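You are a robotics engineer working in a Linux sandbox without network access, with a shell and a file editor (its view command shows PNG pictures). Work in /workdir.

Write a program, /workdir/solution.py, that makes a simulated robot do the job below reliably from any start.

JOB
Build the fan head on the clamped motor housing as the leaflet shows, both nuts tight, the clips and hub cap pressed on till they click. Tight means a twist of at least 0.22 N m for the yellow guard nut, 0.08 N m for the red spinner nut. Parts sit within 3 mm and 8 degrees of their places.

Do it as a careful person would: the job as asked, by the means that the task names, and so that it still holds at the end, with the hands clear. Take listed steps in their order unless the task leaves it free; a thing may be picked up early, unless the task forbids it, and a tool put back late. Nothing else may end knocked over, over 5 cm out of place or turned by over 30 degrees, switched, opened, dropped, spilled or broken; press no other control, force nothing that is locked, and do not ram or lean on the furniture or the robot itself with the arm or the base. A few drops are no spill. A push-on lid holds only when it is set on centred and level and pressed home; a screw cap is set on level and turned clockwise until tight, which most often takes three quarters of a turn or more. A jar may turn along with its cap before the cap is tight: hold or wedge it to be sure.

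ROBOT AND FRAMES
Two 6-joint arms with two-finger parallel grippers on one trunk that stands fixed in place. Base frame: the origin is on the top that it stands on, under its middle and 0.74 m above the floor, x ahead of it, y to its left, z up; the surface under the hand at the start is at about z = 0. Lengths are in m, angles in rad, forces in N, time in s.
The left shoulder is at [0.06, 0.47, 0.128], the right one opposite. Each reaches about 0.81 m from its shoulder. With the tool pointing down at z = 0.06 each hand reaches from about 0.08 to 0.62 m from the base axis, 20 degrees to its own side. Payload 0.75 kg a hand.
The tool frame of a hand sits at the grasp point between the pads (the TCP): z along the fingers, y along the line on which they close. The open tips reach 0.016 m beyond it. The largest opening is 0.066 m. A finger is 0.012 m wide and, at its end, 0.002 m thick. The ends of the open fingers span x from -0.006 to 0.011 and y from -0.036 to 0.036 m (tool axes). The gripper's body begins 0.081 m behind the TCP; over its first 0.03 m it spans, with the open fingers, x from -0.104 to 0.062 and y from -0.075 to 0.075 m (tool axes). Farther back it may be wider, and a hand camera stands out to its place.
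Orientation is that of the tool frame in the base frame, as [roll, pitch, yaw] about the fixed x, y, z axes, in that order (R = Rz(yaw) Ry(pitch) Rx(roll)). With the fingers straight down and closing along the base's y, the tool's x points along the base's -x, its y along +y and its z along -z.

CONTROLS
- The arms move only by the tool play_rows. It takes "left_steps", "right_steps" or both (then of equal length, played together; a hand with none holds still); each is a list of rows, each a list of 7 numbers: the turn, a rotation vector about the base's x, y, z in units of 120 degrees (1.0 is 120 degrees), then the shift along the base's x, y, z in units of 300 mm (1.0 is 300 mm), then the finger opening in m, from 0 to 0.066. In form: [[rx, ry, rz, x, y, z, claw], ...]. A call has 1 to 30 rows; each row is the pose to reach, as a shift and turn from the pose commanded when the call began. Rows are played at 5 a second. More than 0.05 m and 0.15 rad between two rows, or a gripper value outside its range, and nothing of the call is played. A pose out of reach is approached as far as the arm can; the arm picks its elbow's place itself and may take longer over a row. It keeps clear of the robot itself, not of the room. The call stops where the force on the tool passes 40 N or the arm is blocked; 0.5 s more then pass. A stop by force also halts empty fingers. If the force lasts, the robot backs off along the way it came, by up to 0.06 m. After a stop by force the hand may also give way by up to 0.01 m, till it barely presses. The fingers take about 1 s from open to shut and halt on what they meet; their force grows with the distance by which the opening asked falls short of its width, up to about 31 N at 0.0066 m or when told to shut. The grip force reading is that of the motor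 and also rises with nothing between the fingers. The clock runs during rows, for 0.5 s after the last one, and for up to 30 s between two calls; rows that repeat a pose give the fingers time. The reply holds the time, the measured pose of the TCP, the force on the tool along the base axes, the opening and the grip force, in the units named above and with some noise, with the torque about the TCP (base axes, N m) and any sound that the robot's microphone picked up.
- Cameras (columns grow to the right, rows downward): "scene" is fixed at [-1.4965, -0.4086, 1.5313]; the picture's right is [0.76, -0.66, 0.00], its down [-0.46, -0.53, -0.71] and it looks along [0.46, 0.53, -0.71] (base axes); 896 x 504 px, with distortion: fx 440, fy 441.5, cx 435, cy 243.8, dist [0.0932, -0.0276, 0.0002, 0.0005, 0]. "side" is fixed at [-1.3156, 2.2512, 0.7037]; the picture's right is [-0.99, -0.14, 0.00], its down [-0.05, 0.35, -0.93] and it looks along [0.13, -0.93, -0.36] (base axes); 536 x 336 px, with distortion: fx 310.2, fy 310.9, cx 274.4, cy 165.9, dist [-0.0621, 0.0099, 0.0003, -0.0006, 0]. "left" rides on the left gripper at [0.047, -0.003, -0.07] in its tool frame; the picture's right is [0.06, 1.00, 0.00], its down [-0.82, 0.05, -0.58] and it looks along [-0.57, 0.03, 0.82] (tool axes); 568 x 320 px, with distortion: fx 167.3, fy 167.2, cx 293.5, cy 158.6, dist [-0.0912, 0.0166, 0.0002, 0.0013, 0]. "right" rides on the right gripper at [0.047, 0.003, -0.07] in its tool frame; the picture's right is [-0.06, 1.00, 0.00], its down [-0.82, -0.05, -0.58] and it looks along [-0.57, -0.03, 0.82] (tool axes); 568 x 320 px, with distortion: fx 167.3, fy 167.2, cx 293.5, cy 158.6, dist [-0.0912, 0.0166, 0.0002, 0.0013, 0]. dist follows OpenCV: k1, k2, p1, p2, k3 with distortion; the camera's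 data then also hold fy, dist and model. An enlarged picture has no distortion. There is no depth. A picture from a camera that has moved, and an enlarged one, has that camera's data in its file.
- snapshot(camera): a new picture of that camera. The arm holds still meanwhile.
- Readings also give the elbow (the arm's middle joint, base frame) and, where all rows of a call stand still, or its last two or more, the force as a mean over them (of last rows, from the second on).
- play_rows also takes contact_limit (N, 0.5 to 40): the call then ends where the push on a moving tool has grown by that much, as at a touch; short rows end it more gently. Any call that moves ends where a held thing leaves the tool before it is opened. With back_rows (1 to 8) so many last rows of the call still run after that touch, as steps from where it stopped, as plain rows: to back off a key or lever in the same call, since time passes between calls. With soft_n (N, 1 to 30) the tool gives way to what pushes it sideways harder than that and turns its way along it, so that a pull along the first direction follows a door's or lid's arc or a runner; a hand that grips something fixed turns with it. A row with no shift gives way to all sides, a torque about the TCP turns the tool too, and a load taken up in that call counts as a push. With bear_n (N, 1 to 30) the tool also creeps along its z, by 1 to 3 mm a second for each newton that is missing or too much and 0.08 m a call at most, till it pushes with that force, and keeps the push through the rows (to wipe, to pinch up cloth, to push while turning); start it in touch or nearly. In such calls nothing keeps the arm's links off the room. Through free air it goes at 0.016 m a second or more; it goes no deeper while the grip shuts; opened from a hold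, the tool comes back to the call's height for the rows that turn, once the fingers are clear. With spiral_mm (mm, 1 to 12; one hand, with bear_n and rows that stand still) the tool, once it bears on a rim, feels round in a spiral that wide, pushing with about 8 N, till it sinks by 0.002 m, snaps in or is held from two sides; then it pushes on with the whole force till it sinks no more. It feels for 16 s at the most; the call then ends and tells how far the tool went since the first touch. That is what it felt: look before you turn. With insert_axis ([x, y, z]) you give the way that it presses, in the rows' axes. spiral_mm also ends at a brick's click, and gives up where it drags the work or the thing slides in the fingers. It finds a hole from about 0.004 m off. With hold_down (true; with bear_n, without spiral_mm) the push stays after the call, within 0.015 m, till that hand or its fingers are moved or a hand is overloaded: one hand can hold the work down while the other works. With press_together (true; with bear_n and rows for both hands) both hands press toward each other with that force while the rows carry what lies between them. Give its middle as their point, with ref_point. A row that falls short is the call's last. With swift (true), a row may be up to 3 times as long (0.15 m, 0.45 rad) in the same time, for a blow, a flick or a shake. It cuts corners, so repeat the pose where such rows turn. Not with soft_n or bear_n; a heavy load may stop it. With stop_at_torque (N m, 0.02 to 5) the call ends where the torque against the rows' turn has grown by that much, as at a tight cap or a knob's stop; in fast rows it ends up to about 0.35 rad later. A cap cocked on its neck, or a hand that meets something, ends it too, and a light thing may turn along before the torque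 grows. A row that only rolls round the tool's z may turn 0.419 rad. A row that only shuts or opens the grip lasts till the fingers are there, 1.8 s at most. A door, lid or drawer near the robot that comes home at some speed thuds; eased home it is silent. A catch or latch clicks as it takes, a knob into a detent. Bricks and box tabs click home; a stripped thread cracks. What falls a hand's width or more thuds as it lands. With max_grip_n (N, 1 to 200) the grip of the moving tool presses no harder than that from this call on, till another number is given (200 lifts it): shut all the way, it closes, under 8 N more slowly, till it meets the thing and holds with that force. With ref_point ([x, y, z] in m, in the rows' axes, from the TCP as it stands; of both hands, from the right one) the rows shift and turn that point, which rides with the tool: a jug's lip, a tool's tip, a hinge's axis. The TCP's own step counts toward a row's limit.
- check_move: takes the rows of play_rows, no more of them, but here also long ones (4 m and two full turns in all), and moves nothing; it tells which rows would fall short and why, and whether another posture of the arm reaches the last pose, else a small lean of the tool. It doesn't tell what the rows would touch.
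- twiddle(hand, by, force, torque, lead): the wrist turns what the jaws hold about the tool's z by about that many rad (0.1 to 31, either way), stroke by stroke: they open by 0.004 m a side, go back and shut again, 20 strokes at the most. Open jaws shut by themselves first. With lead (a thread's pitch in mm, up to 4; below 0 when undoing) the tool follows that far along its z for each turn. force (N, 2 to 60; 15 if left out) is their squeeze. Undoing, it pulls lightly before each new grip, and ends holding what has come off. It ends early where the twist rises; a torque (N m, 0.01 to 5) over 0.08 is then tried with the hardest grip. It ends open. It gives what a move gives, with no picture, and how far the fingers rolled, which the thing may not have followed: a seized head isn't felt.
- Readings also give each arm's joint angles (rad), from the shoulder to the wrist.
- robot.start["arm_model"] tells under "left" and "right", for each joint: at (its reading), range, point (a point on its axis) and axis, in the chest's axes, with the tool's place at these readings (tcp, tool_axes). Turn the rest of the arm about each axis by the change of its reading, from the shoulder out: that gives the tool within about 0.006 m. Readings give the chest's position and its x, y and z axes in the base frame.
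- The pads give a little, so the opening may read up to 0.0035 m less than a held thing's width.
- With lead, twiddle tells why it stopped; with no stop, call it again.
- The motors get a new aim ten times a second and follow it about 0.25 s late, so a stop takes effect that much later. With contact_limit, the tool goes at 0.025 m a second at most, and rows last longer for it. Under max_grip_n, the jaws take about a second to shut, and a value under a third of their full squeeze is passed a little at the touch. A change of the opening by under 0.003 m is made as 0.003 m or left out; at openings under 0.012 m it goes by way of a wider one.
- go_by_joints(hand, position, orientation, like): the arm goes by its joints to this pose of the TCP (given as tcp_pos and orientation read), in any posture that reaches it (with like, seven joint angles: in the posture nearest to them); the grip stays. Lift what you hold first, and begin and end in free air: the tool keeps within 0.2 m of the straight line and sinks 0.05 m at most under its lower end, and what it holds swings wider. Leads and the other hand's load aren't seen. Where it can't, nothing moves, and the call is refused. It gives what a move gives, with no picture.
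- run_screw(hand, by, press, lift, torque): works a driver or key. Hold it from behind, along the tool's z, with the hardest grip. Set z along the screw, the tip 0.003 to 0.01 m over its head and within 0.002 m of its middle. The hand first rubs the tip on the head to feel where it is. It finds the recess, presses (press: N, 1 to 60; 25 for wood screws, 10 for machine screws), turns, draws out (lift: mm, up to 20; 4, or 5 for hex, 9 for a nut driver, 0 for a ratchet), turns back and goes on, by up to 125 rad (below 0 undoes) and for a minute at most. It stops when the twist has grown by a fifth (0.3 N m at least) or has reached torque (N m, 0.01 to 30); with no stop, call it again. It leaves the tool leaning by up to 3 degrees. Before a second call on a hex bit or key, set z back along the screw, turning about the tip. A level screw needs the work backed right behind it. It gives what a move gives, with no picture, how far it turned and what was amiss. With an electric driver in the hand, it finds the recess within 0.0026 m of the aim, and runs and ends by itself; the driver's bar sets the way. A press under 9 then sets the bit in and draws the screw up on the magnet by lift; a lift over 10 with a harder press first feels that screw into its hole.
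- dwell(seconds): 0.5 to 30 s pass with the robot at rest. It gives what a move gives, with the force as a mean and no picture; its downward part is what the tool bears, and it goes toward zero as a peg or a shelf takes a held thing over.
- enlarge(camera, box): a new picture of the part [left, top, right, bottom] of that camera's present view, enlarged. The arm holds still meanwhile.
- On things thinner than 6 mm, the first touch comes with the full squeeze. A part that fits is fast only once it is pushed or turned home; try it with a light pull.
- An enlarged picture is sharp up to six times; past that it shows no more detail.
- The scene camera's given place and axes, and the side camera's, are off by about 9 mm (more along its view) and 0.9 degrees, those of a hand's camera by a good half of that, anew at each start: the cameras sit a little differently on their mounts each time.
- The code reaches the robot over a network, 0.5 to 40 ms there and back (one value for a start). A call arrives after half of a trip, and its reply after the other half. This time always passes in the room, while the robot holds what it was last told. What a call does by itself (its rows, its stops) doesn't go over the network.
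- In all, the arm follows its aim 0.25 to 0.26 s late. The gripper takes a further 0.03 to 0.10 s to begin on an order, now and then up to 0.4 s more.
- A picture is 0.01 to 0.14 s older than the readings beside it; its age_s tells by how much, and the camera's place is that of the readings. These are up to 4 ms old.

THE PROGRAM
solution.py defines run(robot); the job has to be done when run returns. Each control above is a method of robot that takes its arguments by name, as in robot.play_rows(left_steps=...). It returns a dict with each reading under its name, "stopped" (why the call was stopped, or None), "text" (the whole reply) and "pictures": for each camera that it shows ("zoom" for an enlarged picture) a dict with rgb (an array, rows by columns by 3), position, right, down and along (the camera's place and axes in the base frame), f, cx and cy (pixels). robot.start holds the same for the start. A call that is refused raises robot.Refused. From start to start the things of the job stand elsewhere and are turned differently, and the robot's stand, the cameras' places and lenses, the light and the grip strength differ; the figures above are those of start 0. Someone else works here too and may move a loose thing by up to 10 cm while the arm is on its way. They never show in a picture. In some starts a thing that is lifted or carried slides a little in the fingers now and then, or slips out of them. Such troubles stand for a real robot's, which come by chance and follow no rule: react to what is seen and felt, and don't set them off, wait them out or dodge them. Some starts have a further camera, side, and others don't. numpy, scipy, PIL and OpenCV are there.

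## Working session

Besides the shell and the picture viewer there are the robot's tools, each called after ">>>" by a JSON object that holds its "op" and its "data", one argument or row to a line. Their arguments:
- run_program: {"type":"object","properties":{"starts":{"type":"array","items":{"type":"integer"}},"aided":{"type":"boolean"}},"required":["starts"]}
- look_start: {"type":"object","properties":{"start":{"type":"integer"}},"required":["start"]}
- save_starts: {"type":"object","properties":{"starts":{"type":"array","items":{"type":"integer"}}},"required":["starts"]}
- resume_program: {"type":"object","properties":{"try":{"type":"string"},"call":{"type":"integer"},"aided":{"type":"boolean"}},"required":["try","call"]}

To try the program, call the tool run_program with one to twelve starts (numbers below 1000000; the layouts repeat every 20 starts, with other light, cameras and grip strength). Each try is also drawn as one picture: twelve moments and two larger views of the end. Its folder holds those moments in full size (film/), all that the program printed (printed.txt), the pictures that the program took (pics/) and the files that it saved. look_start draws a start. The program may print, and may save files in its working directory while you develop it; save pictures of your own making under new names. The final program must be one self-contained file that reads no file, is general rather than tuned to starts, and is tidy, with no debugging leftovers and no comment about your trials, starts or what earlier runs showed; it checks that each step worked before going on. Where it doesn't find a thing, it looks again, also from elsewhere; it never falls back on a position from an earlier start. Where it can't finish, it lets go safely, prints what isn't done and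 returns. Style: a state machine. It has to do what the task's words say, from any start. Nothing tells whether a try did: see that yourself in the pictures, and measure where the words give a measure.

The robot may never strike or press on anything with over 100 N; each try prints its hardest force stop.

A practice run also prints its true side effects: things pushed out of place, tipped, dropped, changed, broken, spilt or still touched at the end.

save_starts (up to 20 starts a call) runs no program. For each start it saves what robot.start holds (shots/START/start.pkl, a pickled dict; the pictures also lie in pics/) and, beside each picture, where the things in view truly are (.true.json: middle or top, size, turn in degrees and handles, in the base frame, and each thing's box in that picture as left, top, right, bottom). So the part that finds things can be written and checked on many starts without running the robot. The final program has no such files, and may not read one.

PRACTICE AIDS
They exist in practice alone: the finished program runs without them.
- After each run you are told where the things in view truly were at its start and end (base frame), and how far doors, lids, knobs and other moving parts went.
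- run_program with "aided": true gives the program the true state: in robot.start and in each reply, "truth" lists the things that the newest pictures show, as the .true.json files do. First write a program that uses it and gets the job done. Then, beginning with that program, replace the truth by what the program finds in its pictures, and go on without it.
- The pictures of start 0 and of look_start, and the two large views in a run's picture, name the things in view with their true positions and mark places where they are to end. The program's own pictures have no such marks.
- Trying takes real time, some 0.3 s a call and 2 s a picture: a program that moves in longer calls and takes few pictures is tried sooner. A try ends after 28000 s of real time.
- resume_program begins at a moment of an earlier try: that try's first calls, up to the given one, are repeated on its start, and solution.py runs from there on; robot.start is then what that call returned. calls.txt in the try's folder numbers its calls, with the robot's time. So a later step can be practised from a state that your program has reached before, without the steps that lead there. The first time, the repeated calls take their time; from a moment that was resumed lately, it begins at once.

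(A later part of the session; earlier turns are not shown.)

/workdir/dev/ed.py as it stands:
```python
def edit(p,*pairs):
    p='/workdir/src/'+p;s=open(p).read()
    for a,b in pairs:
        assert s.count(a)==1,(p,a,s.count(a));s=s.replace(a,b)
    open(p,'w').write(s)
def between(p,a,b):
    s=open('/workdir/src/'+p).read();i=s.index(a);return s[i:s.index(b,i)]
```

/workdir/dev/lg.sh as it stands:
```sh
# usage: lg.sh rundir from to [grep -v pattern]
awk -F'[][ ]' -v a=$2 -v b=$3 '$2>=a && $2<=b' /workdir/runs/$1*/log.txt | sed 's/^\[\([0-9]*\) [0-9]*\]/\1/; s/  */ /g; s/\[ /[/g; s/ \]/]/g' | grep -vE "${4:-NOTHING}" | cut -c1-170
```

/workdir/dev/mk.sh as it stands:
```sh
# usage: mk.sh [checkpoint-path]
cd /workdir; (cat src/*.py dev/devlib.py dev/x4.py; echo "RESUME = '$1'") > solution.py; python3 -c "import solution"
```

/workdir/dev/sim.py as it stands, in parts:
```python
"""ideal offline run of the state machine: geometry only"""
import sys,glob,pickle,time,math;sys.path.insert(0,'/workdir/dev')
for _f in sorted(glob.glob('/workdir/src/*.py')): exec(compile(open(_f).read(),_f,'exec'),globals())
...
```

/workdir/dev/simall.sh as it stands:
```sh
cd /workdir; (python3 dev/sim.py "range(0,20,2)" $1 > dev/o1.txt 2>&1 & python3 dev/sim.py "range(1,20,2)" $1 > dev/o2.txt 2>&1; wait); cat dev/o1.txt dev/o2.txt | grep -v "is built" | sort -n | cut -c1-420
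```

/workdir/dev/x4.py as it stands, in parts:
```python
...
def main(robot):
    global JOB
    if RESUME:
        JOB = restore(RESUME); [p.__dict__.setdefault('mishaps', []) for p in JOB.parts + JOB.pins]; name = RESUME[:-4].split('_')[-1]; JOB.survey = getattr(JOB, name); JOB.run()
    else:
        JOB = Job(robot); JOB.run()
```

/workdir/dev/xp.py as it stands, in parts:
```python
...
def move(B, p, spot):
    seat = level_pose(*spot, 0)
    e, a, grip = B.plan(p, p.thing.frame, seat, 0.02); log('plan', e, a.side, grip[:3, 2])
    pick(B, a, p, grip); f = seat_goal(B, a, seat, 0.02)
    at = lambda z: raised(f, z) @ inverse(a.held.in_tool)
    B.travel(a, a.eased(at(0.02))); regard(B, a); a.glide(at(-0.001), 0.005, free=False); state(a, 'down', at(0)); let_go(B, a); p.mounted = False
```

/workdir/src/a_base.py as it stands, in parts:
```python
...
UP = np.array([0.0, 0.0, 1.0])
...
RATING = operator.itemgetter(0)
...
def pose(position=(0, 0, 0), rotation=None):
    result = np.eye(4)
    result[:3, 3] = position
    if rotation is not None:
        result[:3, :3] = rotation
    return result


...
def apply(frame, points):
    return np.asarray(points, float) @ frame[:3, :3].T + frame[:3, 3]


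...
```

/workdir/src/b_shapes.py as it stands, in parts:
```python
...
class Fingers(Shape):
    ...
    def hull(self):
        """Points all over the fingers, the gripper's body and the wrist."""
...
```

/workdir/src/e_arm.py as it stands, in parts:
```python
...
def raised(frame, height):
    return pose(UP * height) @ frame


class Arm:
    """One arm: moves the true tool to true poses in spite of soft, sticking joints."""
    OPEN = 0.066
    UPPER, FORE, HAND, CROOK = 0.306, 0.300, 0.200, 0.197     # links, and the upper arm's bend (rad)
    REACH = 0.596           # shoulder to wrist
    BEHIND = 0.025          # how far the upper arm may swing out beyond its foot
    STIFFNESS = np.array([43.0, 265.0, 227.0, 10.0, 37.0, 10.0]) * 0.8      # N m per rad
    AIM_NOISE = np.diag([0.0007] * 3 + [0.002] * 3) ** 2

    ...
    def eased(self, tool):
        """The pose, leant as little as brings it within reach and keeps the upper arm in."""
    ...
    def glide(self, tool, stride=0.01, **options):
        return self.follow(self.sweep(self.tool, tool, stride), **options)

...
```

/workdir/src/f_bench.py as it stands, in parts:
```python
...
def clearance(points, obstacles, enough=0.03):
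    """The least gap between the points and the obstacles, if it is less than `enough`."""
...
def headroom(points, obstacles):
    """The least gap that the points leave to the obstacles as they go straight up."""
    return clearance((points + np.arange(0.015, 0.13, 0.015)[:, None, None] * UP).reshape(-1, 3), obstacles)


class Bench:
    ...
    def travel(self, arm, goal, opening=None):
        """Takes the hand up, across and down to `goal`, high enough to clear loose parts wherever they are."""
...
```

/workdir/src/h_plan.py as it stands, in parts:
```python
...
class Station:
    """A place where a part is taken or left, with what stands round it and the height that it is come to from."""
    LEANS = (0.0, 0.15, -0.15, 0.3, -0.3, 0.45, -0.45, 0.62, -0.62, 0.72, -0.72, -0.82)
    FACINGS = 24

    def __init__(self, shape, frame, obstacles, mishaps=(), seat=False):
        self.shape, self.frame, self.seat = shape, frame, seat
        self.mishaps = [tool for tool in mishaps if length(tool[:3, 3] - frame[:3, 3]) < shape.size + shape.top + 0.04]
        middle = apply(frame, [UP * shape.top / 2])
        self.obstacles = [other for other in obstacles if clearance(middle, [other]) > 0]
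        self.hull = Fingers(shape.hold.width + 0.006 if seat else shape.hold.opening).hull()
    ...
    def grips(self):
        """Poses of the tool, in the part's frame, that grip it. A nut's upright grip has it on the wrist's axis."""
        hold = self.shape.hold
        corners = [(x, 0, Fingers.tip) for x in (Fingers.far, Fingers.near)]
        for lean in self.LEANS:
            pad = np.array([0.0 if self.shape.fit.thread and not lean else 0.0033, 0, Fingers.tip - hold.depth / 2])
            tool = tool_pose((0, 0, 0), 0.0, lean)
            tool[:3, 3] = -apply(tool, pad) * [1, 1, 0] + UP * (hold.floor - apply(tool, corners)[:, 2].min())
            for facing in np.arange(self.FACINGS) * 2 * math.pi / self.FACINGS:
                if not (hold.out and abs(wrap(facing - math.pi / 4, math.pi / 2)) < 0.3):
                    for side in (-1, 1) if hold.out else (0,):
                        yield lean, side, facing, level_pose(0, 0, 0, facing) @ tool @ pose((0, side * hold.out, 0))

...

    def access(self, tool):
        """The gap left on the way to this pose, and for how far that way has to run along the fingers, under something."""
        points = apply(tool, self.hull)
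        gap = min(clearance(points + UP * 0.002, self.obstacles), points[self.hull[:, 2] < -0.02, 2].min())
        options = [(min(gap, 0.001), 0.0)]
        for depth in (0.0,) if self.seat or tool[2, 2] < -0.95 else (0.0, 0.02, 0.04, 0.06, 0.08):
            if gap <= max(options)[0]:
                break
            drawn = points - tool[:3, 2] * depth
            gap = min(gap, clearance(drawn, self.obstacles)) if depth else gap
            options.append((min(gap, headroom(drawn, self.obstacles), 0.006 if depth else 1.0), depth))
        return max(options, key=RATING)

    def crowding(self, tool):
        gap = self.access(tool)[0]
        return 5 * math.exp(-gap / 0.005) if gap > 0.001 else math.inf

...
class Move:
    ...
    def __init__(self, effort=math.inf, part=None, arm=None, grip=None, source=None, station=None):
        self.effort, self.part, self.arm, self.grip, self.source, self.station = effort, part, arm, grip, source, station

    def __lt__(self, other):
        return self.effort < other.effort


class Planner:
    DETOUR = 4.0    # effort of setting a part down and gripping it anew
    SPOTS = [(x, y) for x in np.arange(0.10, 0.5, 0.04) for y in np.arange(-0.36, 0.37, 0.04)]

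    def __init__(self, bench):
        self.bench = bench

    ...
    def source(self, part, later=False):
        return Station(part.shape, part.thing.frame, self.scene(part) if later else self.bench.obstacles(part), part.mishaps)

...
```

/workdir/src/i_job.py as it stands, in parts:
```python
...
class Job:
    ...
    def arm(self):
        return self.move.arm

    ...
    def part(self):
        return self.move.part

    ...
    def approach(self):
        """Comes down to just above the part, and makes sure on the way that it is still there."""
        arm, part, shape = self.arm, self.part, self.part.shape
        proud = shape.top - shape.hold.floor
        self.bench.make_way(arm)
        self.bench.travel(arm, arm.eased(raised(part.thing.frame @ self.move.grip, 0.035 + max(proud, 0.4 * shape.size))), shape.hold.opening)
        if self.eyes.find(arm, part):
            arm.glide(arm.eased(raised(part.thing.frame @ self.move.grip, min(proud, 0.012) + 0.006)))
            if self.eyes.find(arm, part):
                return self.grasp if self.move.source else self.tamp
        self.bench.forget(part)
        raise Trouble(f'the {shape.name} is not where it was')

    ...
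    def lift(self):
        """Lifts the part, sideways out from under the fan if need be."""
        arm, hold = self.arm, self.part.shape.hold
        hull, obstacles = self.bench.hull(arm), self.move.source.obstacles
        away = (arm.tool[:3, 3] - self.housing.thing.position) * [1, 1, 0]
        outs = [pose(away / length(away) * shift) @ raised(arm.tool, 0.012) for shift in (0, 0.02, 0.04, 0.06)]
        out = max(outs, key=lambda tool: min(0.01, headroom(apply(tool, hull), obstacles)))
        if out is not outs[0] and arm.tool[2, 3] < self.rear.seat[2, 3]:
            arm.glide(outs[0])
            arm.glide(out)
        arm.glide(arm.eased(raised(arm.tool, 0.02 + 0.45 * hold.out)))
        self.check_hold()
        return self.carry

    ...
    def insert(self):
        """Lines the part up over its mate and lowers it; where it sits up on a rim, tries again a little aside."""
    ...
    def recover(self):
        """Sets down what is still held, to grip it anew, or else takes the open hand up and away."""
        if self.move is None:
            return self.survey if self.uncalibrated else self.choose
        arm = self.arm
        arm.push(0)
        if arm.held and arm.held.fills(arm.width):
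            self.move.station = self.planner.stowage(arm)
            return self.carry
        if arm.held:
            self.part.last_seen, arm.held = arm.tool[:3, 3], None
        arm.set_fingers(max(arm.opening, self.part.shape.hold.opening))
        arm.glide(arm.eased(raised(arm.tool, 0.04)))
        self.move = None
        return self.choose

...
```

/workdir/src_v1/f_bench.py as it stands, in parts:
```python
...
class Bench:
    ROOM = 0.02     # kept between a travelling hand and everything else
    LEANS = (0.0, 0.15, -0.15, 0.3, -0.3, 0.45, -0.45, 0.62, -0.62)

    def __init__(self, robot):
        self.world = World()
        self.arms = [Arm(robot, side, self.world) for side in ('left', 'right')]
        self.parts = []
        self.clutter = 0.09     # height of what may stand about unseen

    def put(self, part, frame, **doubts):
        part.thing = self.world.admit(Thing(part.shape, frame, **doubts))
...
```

```bash
cd /workdir; cat > /tmp/e3.py <<'E'
import sys;sys.path.insert(0,'/workdir/dev')
from ed import *
edit('h_plan.py',('0.62, -0.62, 0.72, -0.72, -0.82)','0.62, -0.62)\n    STEEP_LEANS = (0.72, -0.72, -0.82)      # to reach under the fan'),
('        for lean in self.LEANS:\n','        for lean in self.LEANS + (() if self.seat else self.STEEP_LEANS):\n'),
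(between('h_plan.py','    def access','    def crowding'),'''    def access(self, tool):
        """The gap left on the way to this pose, and for how far that way has to run along the fingers, under something."""
        points = apply(tool, self.hull)
        gap = min(clearance(points + UP * 0.002, self.obstacles), points[self.hull[:, 2] < -0.02, 2].min())
        best = (min(gap, headroom(points, self.obstacles)) if gap > 0.001 else gap, 0.0)
        for depth in () if self.seat or tool[2, 2] < -0.95 else (0.045, 0.075):
            if gap > 0.001 and best[0] < min(gap, 0.006):
                drawn = [points - tool[:3, 2] * (depth - short) for short in (0.03, 0.015, 0.0)]
                gap = min(gap, 0.006, clearance(np.vstack(drawn), self.obstacles))
                best = max(best, (min(gap, headroom(drawn[-1], self.obstacles)), depth), key=RATING)
        return best

'''),
('''        self.effort, self.part, self.arm, self.grip, self.source, self.station = effort, part, arm, grip, source, station

''','''        self.effort, self.part, self.arm, self.grip, self.source, self.station = effort, part, arm, grip, source, station

    @functools.cached_property
    def depth(self):
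        return self.source.access(self.source.frame @ self.grip)[1] if self.source else 0.0

    def short_of_grip(self, distance):
        """The pose of the tool this far above its grip, or back along the fingers if the part lies under something."""
        tool = self.part.thing.frame @ self.grip
        return self.arm.eased(withdrawn(tool, distance) if self.depth else raised(tool, distance))

'''))
edit('e_arm.py',('''class Arm:''','''def withdrawn(tool, distance):
    return tool @ pose(-UP * distance)


class Arm:'''))
edit('i_job.py',('''        self.bench.travel(arm, arm.eased(raised(part.thing.frame @ self.move.grip, 0.035 + max(proud, 0.4 * shape.size))), shape.hold.opening)
''','''        self.bench.travel(arm, self.move.short_of_grip(self.move.depth or 0.035 + max(proud, 0.4 * shape.size)), shape.hold.opening)
'''),('''arm.glide(arm.eased(raised(part.thing.frame @ self.move.grip, min(proud, 0.012) + 0.006)))''','''arm.glide(self.move.short_of_grip(min(proud, 0.012) + (0.012 if self.move.depth else 0.006)))'''),
('''        hull, obstacles = self.bench.hull(arm), self.move.source.obstacles
''','''        hull, obstacles = self.bench.hull(arm), self.move.source.obstacles
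        if self.move.depth:
            arm.glide(arm.eased(withdrawn(arm.tool, self.move.depth)))
'''),
('''        arm.glide(arm.eased(raised(arm.tool, 0.04)))
        self.move = None''','''        arm.glide(arm.eased(withdrawn(arm.tool, self.move.depth) if self.move.depth else raised(arm.tool, 0.04)))
        self.move = None'''))
E
python3 /tmp/e3.py; sh dev/simall.sh | cut -c1-260; sh dev/mk.sh /workdir/runs/040_start70/ck_429_choose.pkl; ls runs/040_start70/ck_4*
```

```text
0 motR2 nutrR6>(34,-28) cliR6>(38,-36) guagL0 nutyL0 rotL1 nutrR1 guawR1 cliR2 cliR2 cliR3 cliR3 capR0 | gap 1 ('lift', 'guard') cpu 11/2
1 motR2 nutrR7>(10,-12) guagL0 nutyL7>(38,28) nutyL1 rotL1 nutrR2 guawR0 cliR2 cliR2 cliR3 cliR6 capR2 | gap 5 ('lift', 'guard') cpu 9/1
2 motR3 nutrL8>(14,-0) cliR10>(10,-8) cliL6>(14,12) guagL0 nutyL7>(22,8) nutyR3 rotL2 nutrR2 guawR1 cliL2 cliR2 cliR2 cliL5 capR1 | gap 0 ('lift', 'motor') cpu 14/2
3 motL2 cliR7>(38,-28) guagL0 nutyL0 rotL1 nutrL8>(38,28) nutrL1 guawR1 cliR2 cliR2 cliR6 cliR8>(10,-8) cliL2 capR1 | gap 8 ('approach', 'rotor') cpu 13/2
4 motR3 cliR7>(10,8) cliL6>(42,28) guagL0 nutyL0 rotL1 nutrR6>(10,-8) nutrL1 guawR1 cliR2 cliL2 cliL2 cliR2 capR1 | gap 8 ('approach', 'rotor') cpu 14/2
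5 motL2 cliL6>(38,28) guagL0 nutyL0 rotL1 nutrL8>(46,36) nutrL1 guawR1 cliR2 cliL2 cliR2 cliR5 capR0 | gap -2 ('lift', 'guard') cpu 11/2
6 motL2 cliL6>(38,28) cliL7>(38,36) guagL0 nutyL0 rotL1 nutrR6>(10,-8) nutrL1 guawR1 cliL2 cliL2 cliR2 cliR3 capR2 | gap 5 ('lift', 'guard') cpu 12/2
7 motL3 cliR8>(34,-28) guagL0 nutyL1 rotL1 nutrR2 guawR1 cliR2 cliR2 cliR3 cliR5 capR0 | gap 8 ('approach', 'rotor') cpu 9/2
8 motL3 guagL0 nutyL5>(14,-4) nutyR1 rotL2 nutrR2 guawR1 cliR2 cliR2 cliR4 cliR6 capR1 | gap 10 ('carry', 'clip') cpu 9/1
9 motL2 cliR7>(34,-28) cliR7>(34,-20) guagL0 nutyL0 rotL1 nutrR8>(38,-24) nutrR1 guawR2 cliR2 cliR2 cliR2 cliR4 capR0 | gap 8 ('approach', 'rotor') cpu 12/2
10 motL4 cliL6>(42,36) guagL0 nutyL0 rotL1 nutrL2 guawR1 cliR2 cliL2 cliR2 cliR6 capR1 | gap 8 ('approach', 'rotor') cpu 10/2
11 motR3 cliL6>(14,-0) guagL0 nutyL5>(14,-8) nutyR1 rotL2 nutrL12>(14,-16) nutrR2 guawR1 cliR2 cliR2 cliL4 cliL5 capR0 | gap 6 ('lift', 'guard') cpu 11/2
12 motR2 guagL0 nutyL1 rotL1 nutrL3 guawR1 cliR2 cliR2 cliL3 cliL4 capR0 | gap 5 ('lift', 'guard') cpu 7/1
13 motR2 cliR7>(26,-20) guagL0 nutyL1 rotL1 nutrR2 guawR0 cliR2 cliR2 cliR2 cliR3 capR0 | gap 8 ('approach', 'rotor') cpu 10/2
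14 motL5 nutyL6>(14,-4) guagL0 nutyR1 rotL2 nutrR2 guawR1 cliR2 cliR2 cliR4 cliR6 capR0 | gap -0 ('lift', 'guard') cpu 8/1
15 motL3 guagL0 nutyL0 rotL1 nutrR7>(14,-4) nutrL2 guawR1 cliR2 cliR3 cliL5 cliL5 capR1 | gap 8 ('approach', 'rotor') cpu 9/2
16 motL2 nutrR6>(42,-24) cliL7>(38,36) cliL7>(10,12) guagL0 nutyL0 rotL1 nutrR2 guawR0 cliL2 cliL2 cliR2 cliR3 capR0 | gap 8 ('approach', 'rotor') cpu 13/2
17 motR2 guagL0 nutyL5>(10,8) nutyR0 rotL2 nutrR2 guawR1 cliR2 cliR2 cliR2 cliR3 capR1 | gap 9 ('lift', 'clip') cpu 10/1
18 motL2 cliL6>(10,12) guagL0 nutyL1 rotL1 nutrR6>(10,-8) nutrL1 guawR2 cliR2 cliL2 cliR2 cliR10>(10,-8) cliL2 capR1 | gap 8 ('approach', 'rotor') cpu 14/2
19 motR3 cliR6>(42,-36) guagL0 nutyL0 rotL1 nutrR7>(10,12) nutrL2 guawR1 cliR2 cliL2 cliR2 cliL5 capR1 | gap 8 ('approach', 'rotor') cpu 11/2
runs/040_start70/ck_401_insert.pkl
runs/040_start70/ck_416_press.pkl
runs/040_start70/ck_422_choose.pkl
runs/040_start70/ck_429_choose.pkl
runs/040_start70/ck_432_choose.pkl
runs/040_start70/ck_444_choose.pkl
runs/040_start70/ck_456_choose.pkl
```

```bash
cd /workdir; sed -i "s/JOB = restore(RESUME); \[p.__dict__.setdefault('mishaps', \[\]) for p in JOB.parts + JOB.pins\];/JOB = restore(RESUME); [a.__dict__.setdefault('aimed', a.angles) for a in JOB.bench.arms];/" dev/x4.py; sh dev/mk.sh /workdir/runs/040_start70/ck_429_choose.pkl
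```

```text
(no output)
```

>>> {"op": "resume_program", "data": {
  "try": "040_start70",
  "call": 429
}}

```text
start 70: the program ran to its end; ended at 925 s after 83 calls; force stops 1, the hardest at 40 N; side effects: none; picture: runs/041_start70/film.png
truly, at the start (base frame, m): fan motor middle [0.49, -0.003, 0.039], turned 136.0 degrees; grey rear guard middle [0.244, 0.22, 0.022], turned -79.0 degrees; teal rotor middle [0.561, 0.224, 0.01], turned -83.0 degrees; white front guard middle [0.325, -0.198, 0.026], turned -79.0 degrees; yellow guard nut middle [0.516, 0.405, 0.007], turned 178.0 degrees; red spinner nut middle [0.438, 0.169, 0.008], turned 23.0 degrees; teal hub cap middle [0.483, -0.331, 0.007], turned 8.0 degrees; blue guard clip middle [0.44, -0.422, 0.007], turned -66.0 degrees; blue guard clip middle [0.474, -0.182, 0.007], turned -64.0 degrees; blue guard clip middle [0.414, 0.083, 0.007], turned -3.0 degrees; leaflet middle [0.634, -0.09, 0.133], turned -90.0 degrees
truly, at the end (base frame, m): grey rear guard middle [0.309, 0.03, 0.092], turned -90.0 degrees; teal rotor middle [0.303, 0.028, 0.106], turned -119.0 degrees; white front guard middle [0.309, 0.029, 0.127], turned -90.0 degrees; yellow guard nut middle [0.31, 0.03, 0.081], turned 130.0 degrees; teal hub cap middle [0.309, 0.029, 0.148], turned 51.0 degrees; blue guard clip middle [0.385, 0.105, 0.112], turned -10.0 degrees; blue guard clip middle [0.233, -0.046, 0.112], turned -23.0 degrees; blue guard clip middle [0.385, -0.046, 0.112], turned 69.0 degrees; blue guard clip middle [0.234, 0.105, 0.112], turned 0.0 degrees
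The fan head is built.
```

```bash
cd /workdir; sh dev/lg.sh 041_start70 429 456 'STATE'; grep -E "REPLY|MOVE" runs/041_start70/log.txt | cut -c1-150
```

```text
432 spot blue guard clip 0.97 n 89/92 moved [-0.3 0.1 0.1 -0.3 0.2 -0.]
432 MOVE blue guard clip left effort 14.2 from [224.1 58. 0.] to [380. 240.] lean -0.72 
434 look blue guard clip 0.77 n 72/94 moved [-0.3 0.1 0. -0.2 -0.5 -0.3]
435 glide miss [-0.8 -1.8 0.8] [2.5 0.8 -2.7] F [-0.2 -5.9 0.6] w 26.9
436 look blue guard clip 0.71 n 67/95 moved [-0. -0.4 -0.4 0.3 -1. 0.]
437 glide miss [0.2 -0. -0.3] [3.3 5.7 -0.6] F [-0.8 1.4 -1.4] w 26.9
437 trim miss [0.1 -0. -0.3] [3.3 5.7 -0.6] F [-0.8 1.4 -1.4]
438 fingers 14.0
439 regard blue guard clip 0.72 0.70 n 54/96 moved [-1. 0.4 1.1 -11.1 -52.7 -3.]
439 held [10.2 0.1 20.] [-655.9 -1.7 -754.9]
440 glide miss [1.6 1.2 -1.6] [-7.4 0.7 -1.2] F [-0.1 -3.4 -0.4] w 14.0
441 glide miss [-0.1 -0.5 -1.2] [0.5 1.3 -1.1] F [0.2 0.4 -2.4] w 14.0
442 glide miss [1.3 0.4 -0.6] [0.4 1. 0.8] F [0.2 0.2 -2.7] w 14.0
443 glide miss [-0.3 -0.4 -0.6] [-1.5 2. 1.8] F [-0.7 -5.5 0.2] w 14.0
444 regard blue guard clip 0.65 0.70 n 52/95 moved [-1. 0.1 1. -11.1 -50. 2.3]
444 held [10.1 0.1 20.] [-655.9 -1.7 -754.8]
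446 regard blue guard clip 0.69 0.75 n 56/95 moved [-1. 0.1 1. -12.5 -50.2 1.5]
446 held [10.1 0.1 20.] [-655.8 -1.4 -754.9]
447 glide h 4.7 miss [-0.8 1.5 -0.3] [0.7 2.9 0.5] F [-2.3 2.2 0.] w 14.0
448 glide h 0.2 miss [0.9 -1.3 1.] [2.8 -0.1 2.3] F [0.6 0. 0.8] w 14.0
449 glide h -0.4 miss [1.5 -2.1 3.5] [6.9 -7.6 1.1] F [-0.7 1.8 2.9] w 14.0
450 fingers 23.1
451 glide miss [0.7 -0.7 -1.3] [-2.8 -0.5 -0.8] F [2.8 -1.6 -1.6] w 23.1
452 look blue guard clip 0.83 n 80/96 moved [0.2 0.1 -0.4 0.2 -0.2 0.]
452 MOVE blue guard clip left effort 1.9 from [381.8 237.9 0.] to seat lean 0.00 
454 look blue guard clip 0.91 n 83/91 moved [0.2 -0.3 0.1 -0.1 -0.1 0.]
455 glide miss [0.2 0.5 0.2] [1.3 0.4 3.6] F [2. -1.4 0.] w 26.9
456 look blue guard clip 0.87 n 80/92 moved [-0.1 0.1 0. 0.2 0. -0.]
[432 801] MOVE blue guard clip left effort 14.2 from [224.1  58.    0. ] to [380. 240.] lean -0.72 
[452 837] MOVE blue guard clip left effort 1.9 from [381.8 237.9   0. ] to seat lean 0.00 
[476 870] REPLY play_rows None snap []
[480 875] MOVE teal hub cap right effort 1.0 from [ 476.1 -331.4   -0.1] to seat lean -0.15 
[507 915] REPLY play_rows stopped in row 2 (right hand): the force on the tool passed its limit at 40 N (the readings are from after the stop); the co
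```

```bash
cd /workdir; sh dev/lg.sh 041_start70 494 512 'STATE|held'; sh dev/lg.sh 040_start78 534 572 'STATE|held'
```

```text
494 regard teal hub cap 0.77 0.78 n 73/98 moved [-0.2 -0. 0.1 -1.9 15.4 0.1]
495 look white front guard 0.66 n 21/125 moved [0.2 0.6 -0.1 4.8 -1.8 1.8]
498 trim h 17.7 miss [-0.3 -0.2 3.7] [-3.5 -3.1 -0.6] F [-3.9 -8.2 -3.8]
499 glide h 9.4 miss [-1. -0.3 -2.8] [1. 5.7 0.2] F [-4.2 -8.6 -5.7] w 41.6
500 glide h 2.2 miss [-0.4 -0.1 -1.7] [0.9 5.7 -0.3] F [-6. -11.5 -7.] w 41.6
501 push 8 h 1.6 F [-2.3 -4.8 1.6] at [303.4 29.4 162.4] w 41.6
502 push 12 h 1.4 F [-2.1 -4.5 2.6] at [303.2 29.1 162.3] w 41.6
503 push 15 h 1.1 F [0.2 -0.4 7.4] at [303.1 28.9 162.] w 41.6
504 push 18 h 0.7 F [-0.7 -0.3 8.1] at [303. 28.9 161.6] w 41.6
505 push 20 h 0.7 F [5.9 11.7 16.7] at [303. 28.9 161.5] w 41.6
506 push 22 h 0.5 F [9.5 17.8 22.6] at [303. 28.8 161.3] w 41.6
507 REPLY play_rows stopped in row 2 (right hand): the force on the tool passed its limit at 40 N (the readings are from after the stop); the commanded pose is now the me
507 push 24 h -0.3 F [-3.9 -7.4 -3.4] at [303.4 29.5 160.6] snap w 41.6
508 push 0 h -0.3 F [-3.7 -8. -3.1] at [303.4 29.6 160.6] snap w 41.6
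509 fingers 50.8
510 glide miss [0.4 0.8 -4.2] [-0.2 7. -0.4] F [7.5 15.3 6.5] w 50.8
511 look teal hub cap 0.81 n 79/98 moved [-1.5 0.2 -0. -0.8 2.2 -0.1]
511 HOME teal hub cap [-0.9 -0.9 0.3] [0.1 2.]
512 cpu 4.716835644
534 regard teal hub cap 0.74 0.73 n 70/98 moved [-0. 0. -0. 0. 0.2 -0.]
535 look white front guard 0.84 n 27/126 moved [0.1 0.5 0.1 -5.8 3.3 -8.5]
537 trim h 17.6 miss [-0.3 -0.2 1.7] [-1.1 2.6 2.6] F [-3.9 -8.5 -4.9]
538 glide h 10.2 miss [0.6 0.8 -1.9] [-1.2 1.2 -3.1] F [8.8 17.7 7.] w 42.2
539 glide h 4.6 miss [0.1 -0.4 -0.1] [-1.2 1.2 -1.8] F [-5.3 -10.6 -5.3] w 42.2
540 glide h 1.3 miss [0.6 0.2 2.5] [0.7 -3.7 -0.8] F [2.8 5.8 4.4] w 42.2
541 push 8 h 1.1 F [7.6 14.1 14.] at [309.1 32.9 163.2] w 42.2
542 push 12 h 1.0 F [7. 11.7 16.5] at [309.2 32.8 163.] w 42.2
543 push 15 h 1.1 F [2.1 0.5 12.7] at [309.1 31.9 163.1] w 42.2
544 push 18 h 0.8 F [10.5 17.5 20.7] at [309.3 31.6 162.8] w 42.2
545 push 20 h 0.1 F [6.5 10.5 18.7] at [308.9 31.4 162.1] w 42.2
546 push 22 h -3.0 F [1.3 -0.2 15.6] at [308.2 30. 159.] w 42.2
547 push 0 h -2.3 F [-6.6 -13.9 -6.7] at [308. 30.2 159.7] w 42.0
548 fingers 50.9
549 glide miss [0.8 0.2 0.4] [1.2 -3. -3.2] F [0.3 0.3 -1.2] w 50.9
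550 look teal hub cap 0.78 n 76/97 moved [-0.3 -0.4 -0.8 1.4 3.1 0.2]
550 TROUBLE verify the teal hub cap is not home
551 push 0 F [-0.8 -3.2 -2.3] at [309.1 30.5 183.] w 50.9
552 fingers 54.9
553 glide miss [-0.4 0.8 -0.6] [-0.3 0.9 -2.1] F [7.8 15.8 8.6] w 54.9
553 MOVE teal hub cap left effort 0.1 from [308.1 31.4 142.1] to seat lean 0.00 TAMP
556 look teal hub cap 0.82 n 78/95 moved [-0.7 0.5 -0.3 3.3 -5.2 0.]
557 glide miss [1.1 0.3 -0.9] [1. -2.4 0.4] F [-2.9 6.3 -5.8] w 54.9
558 look teal hub cap 0.84 n 81/96 moved [-0.7 0.1 -0.2 2.6 -2.2 -0.]
559 fingers 0.0
560 glide miss [0.7 -0.5 -1.6] [1.2 -0.5 -0.5] F [3.1 -4.8 1.3] w 0.0
561 trim miss [0. 0. 5.] [1.1 2.5 1.5] F [-8.1 13. -7.5]
562 glide miss [1. -1. 0.9] [0.2 -2.5 1.6] F [0.4 -0.9 -0.3] w 0.0
563 glide miss [0.5 -0.8 5.4] [1.5 -12.5 1.7] F [-1.6 3.3 -0.7] w 0.0
564 push 12 F [7. -13.4 19.1] at [310.6 27.2 172.4] w 0.0
565 push 16 F [7.2 -13. 21.3] at [310.7 27.1 172.3] w 0.0
566 push 20 F [2.9 -5.3 20.5] at [310.7 27.3 172.1] w 0.0
567 REPLY play_rows None snap []
567 push 23 F [5.1 -9. 28.1] at [310.7 27.3 171.2] snap w 0.0
568 push 0 F [2.2 -5.5 2.] at [311. 26.9 173.3] snap w 0.0
569 glide miss [1.1 -1.9 -0.] [-0.9 -3. -0.3] F [7.9 -12.8 6.] w 0.0
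570 fingers 54.9
571 look teal hub cap 0.85 n 81/95 moved [0.7 0.3 -0.1 -8.1 -0.4 0.1]
571 HOME teal hub cap [-0.2 0.3 -0.2] [2.6 -6.1]
572 cpu 29.558276652
```

```bash
cd /workdir; grep -hE "TROUBLE" runs/0[23]*/log.txt runs/040*/log.txt | sed 's/^\[[0-9 ]*\] //' | sort | uniq -c | sort -rn | head -30; grep -lE "not in the fingers|left the tool|leaves the tool|thud" runs/*/log.txt | tr '\n' ' '; grep -hE "REPLY" runs/*/log.txt | sed 's/^\[[0-9 ]*\] //; s/row [0-9]*//; s/(left hand)//; s/(right hand)//' | cut -c1-130 | sort | uniq -c | sort -rn | head
```

```text
     33 TROUBLE verify the blue guard clip is not home
     14 TROUBLE choose not found: blue guard clip
     11 TROUBLE grasp the fingers did not get down to the red spinner nut
      7 TROUBLE survey the right camera did not see the housing and a guard well
      7 TROUBLE approach the blue guard clip is not where it was
      6 TROUBLE choose no hand can take the blue guard clip to its seat
      5 TROUBLE grasp the fingers did not get down to the fan motor
      4 TROUBLE verify the blue guard clip is not where it was left
      4 TROUBLE insert the white front guard does not go on
      3 TROUBLE insert the blue guard clip does not go on
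      3 TROUBLE approach the red spinner nut is not where it was
      2 TROUBLE approach the yellow guard nut is not where it was
      1 TROUBLE verify the yellow guard nut is not home
      1 TROUBLE verify the teal hub cap is not home
      1 TROUBLE verify the right arm was stopped on its way
      1 TROUBLE tamp the right arm cannot reach a place on its way
      1 TROUBLE survey the left camera did not see the housing and a guard well
      1 TROUBLE screw the red spinner nut is not in the fingers
      1 TROUBLE lift the grey rear guard is not in the fingers
      1 TROUBLE insert the fan motor does not go on
      1 TROUBLE grasp the fingers did not get down to the blue guard clip
      1 TROUBLE carry the right arm was stopped on its way
      1 TROUBLE carry the left arm has no free way
      1 TROUBLE approach the fan motor is not where it was
runs/030_start42/log.txt runs/034_start48/log.txt runs/035_start48/log.txt runs/036_start64/log.txt runs/036_start66/log.txt runs/040_start72/log.txt     100 REPLY play_rows None snap []
     45 REPLY play_rows stopped in  : the torque grew by the amount asked; the commanded pose is now the measured one None []
     23 REPLY play_rows stopped in  : the force on the tool passed its limit at 40 N (the readings are from after the stop); the commanded
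      4 REPLY play_rows stopped in  : the held thing left the tool; the commanded pose is now the measured one None []
      3 REPLY play_rows stopped in  : the torque grew by the amount asked; the commanded pose is now the measured one {}
      2 REPLY play_rows None thud []
      1 REPLY twiddle the arm has no room for the strokes {}
      1 REPLY play_rows None None ['right hand out of reach, approached as far as the arm can']
```

```bash
cd /workdir; for f in $(grep -lE "left the tool|thud" runs/*/log.txt); do echo $f; grep -E -A7 "left the tool|thud" $f | grep -vE "glide|push|fingers [0-9]" | cut -c1-120 | head -9; done; ls runs | sed 's/_start.*//' | uniq -c | awk '$1>1' | tr '\n' ' '
```

```text
runs/030_start42/log.txt
[79 81] REPLY play_rows stopped in row 6 (right hand): the held thing left the tool; the commanded pose is now the measu
[79 81] TROUBLE carry the right arm was stopped on its way
[79 81] STATE recover fan motor
[82 86] STATE choose 
[86 94] spot fan motor 0.69 0.61 0.59 0.34 0.34 0.37 0.58 0.57 n 95/138 moved [   1.1    0.9   -0.3   -0.8   -1.3 -278.8
runs/034_start48/log.txt
[494 946] REPLY play_rows stopped in row 2 (left hand): the held thing left the tool; the commanded pose is now the meas
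[495 948] VAR open6
runs/035_start48/log.txt
[631 1085] REPLY play_rows None thud []
[634 1088] VAR f4
[637 1092] look blue guard clip 0.10 n 7/73 moved [ 0.4 -0.1  0.   1.1  2.1  0.1]
runs/036_start64/log.txt
[500 912] REPLY play_rows stopped in row 2 (left hand): the held thing left the tool; the commanded pose is now the meas
[500 912] STATE release blue guard clip
[502 916] STATE verify blue guard clip
[503 916] look blue guard clip 0.76 n 61/80 moved [-0.3 -0.6 -0.8  6.9  1.1 -0. ]
[503 916] TROUBLE verify the blue guard clip is not home
runs/036_start66/log.txt
[148 213] REPLY play_rows stopped in row 8 (left hand): the held thing left the tool; the commanded pose is now the meas
[148 213] TROUBLE lift the grey rear guard is not in the fingers
[148 213] STATE recover grey rear guard
[151 218] STATE choose 
--
[506 911] REPLY play_rows None thud []
[507 913] STATE verify blue guard clip
[508 913] look blue guard clip 0.13 n 7/73 moved [-0.4  3.  -3.  -3.8 -0.   0.5]
[510 918] look blue guard clip 0.14 n 11/78 moved [ 2.7 -3.6 -0.5  1.2  0.9 -0.5]
      2 005       2 008      10 027       9 028       4 030      10 036      10 040 
```

```bash
cd /workdir; sh dev/mk.sh
```

```text
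(no output)
```

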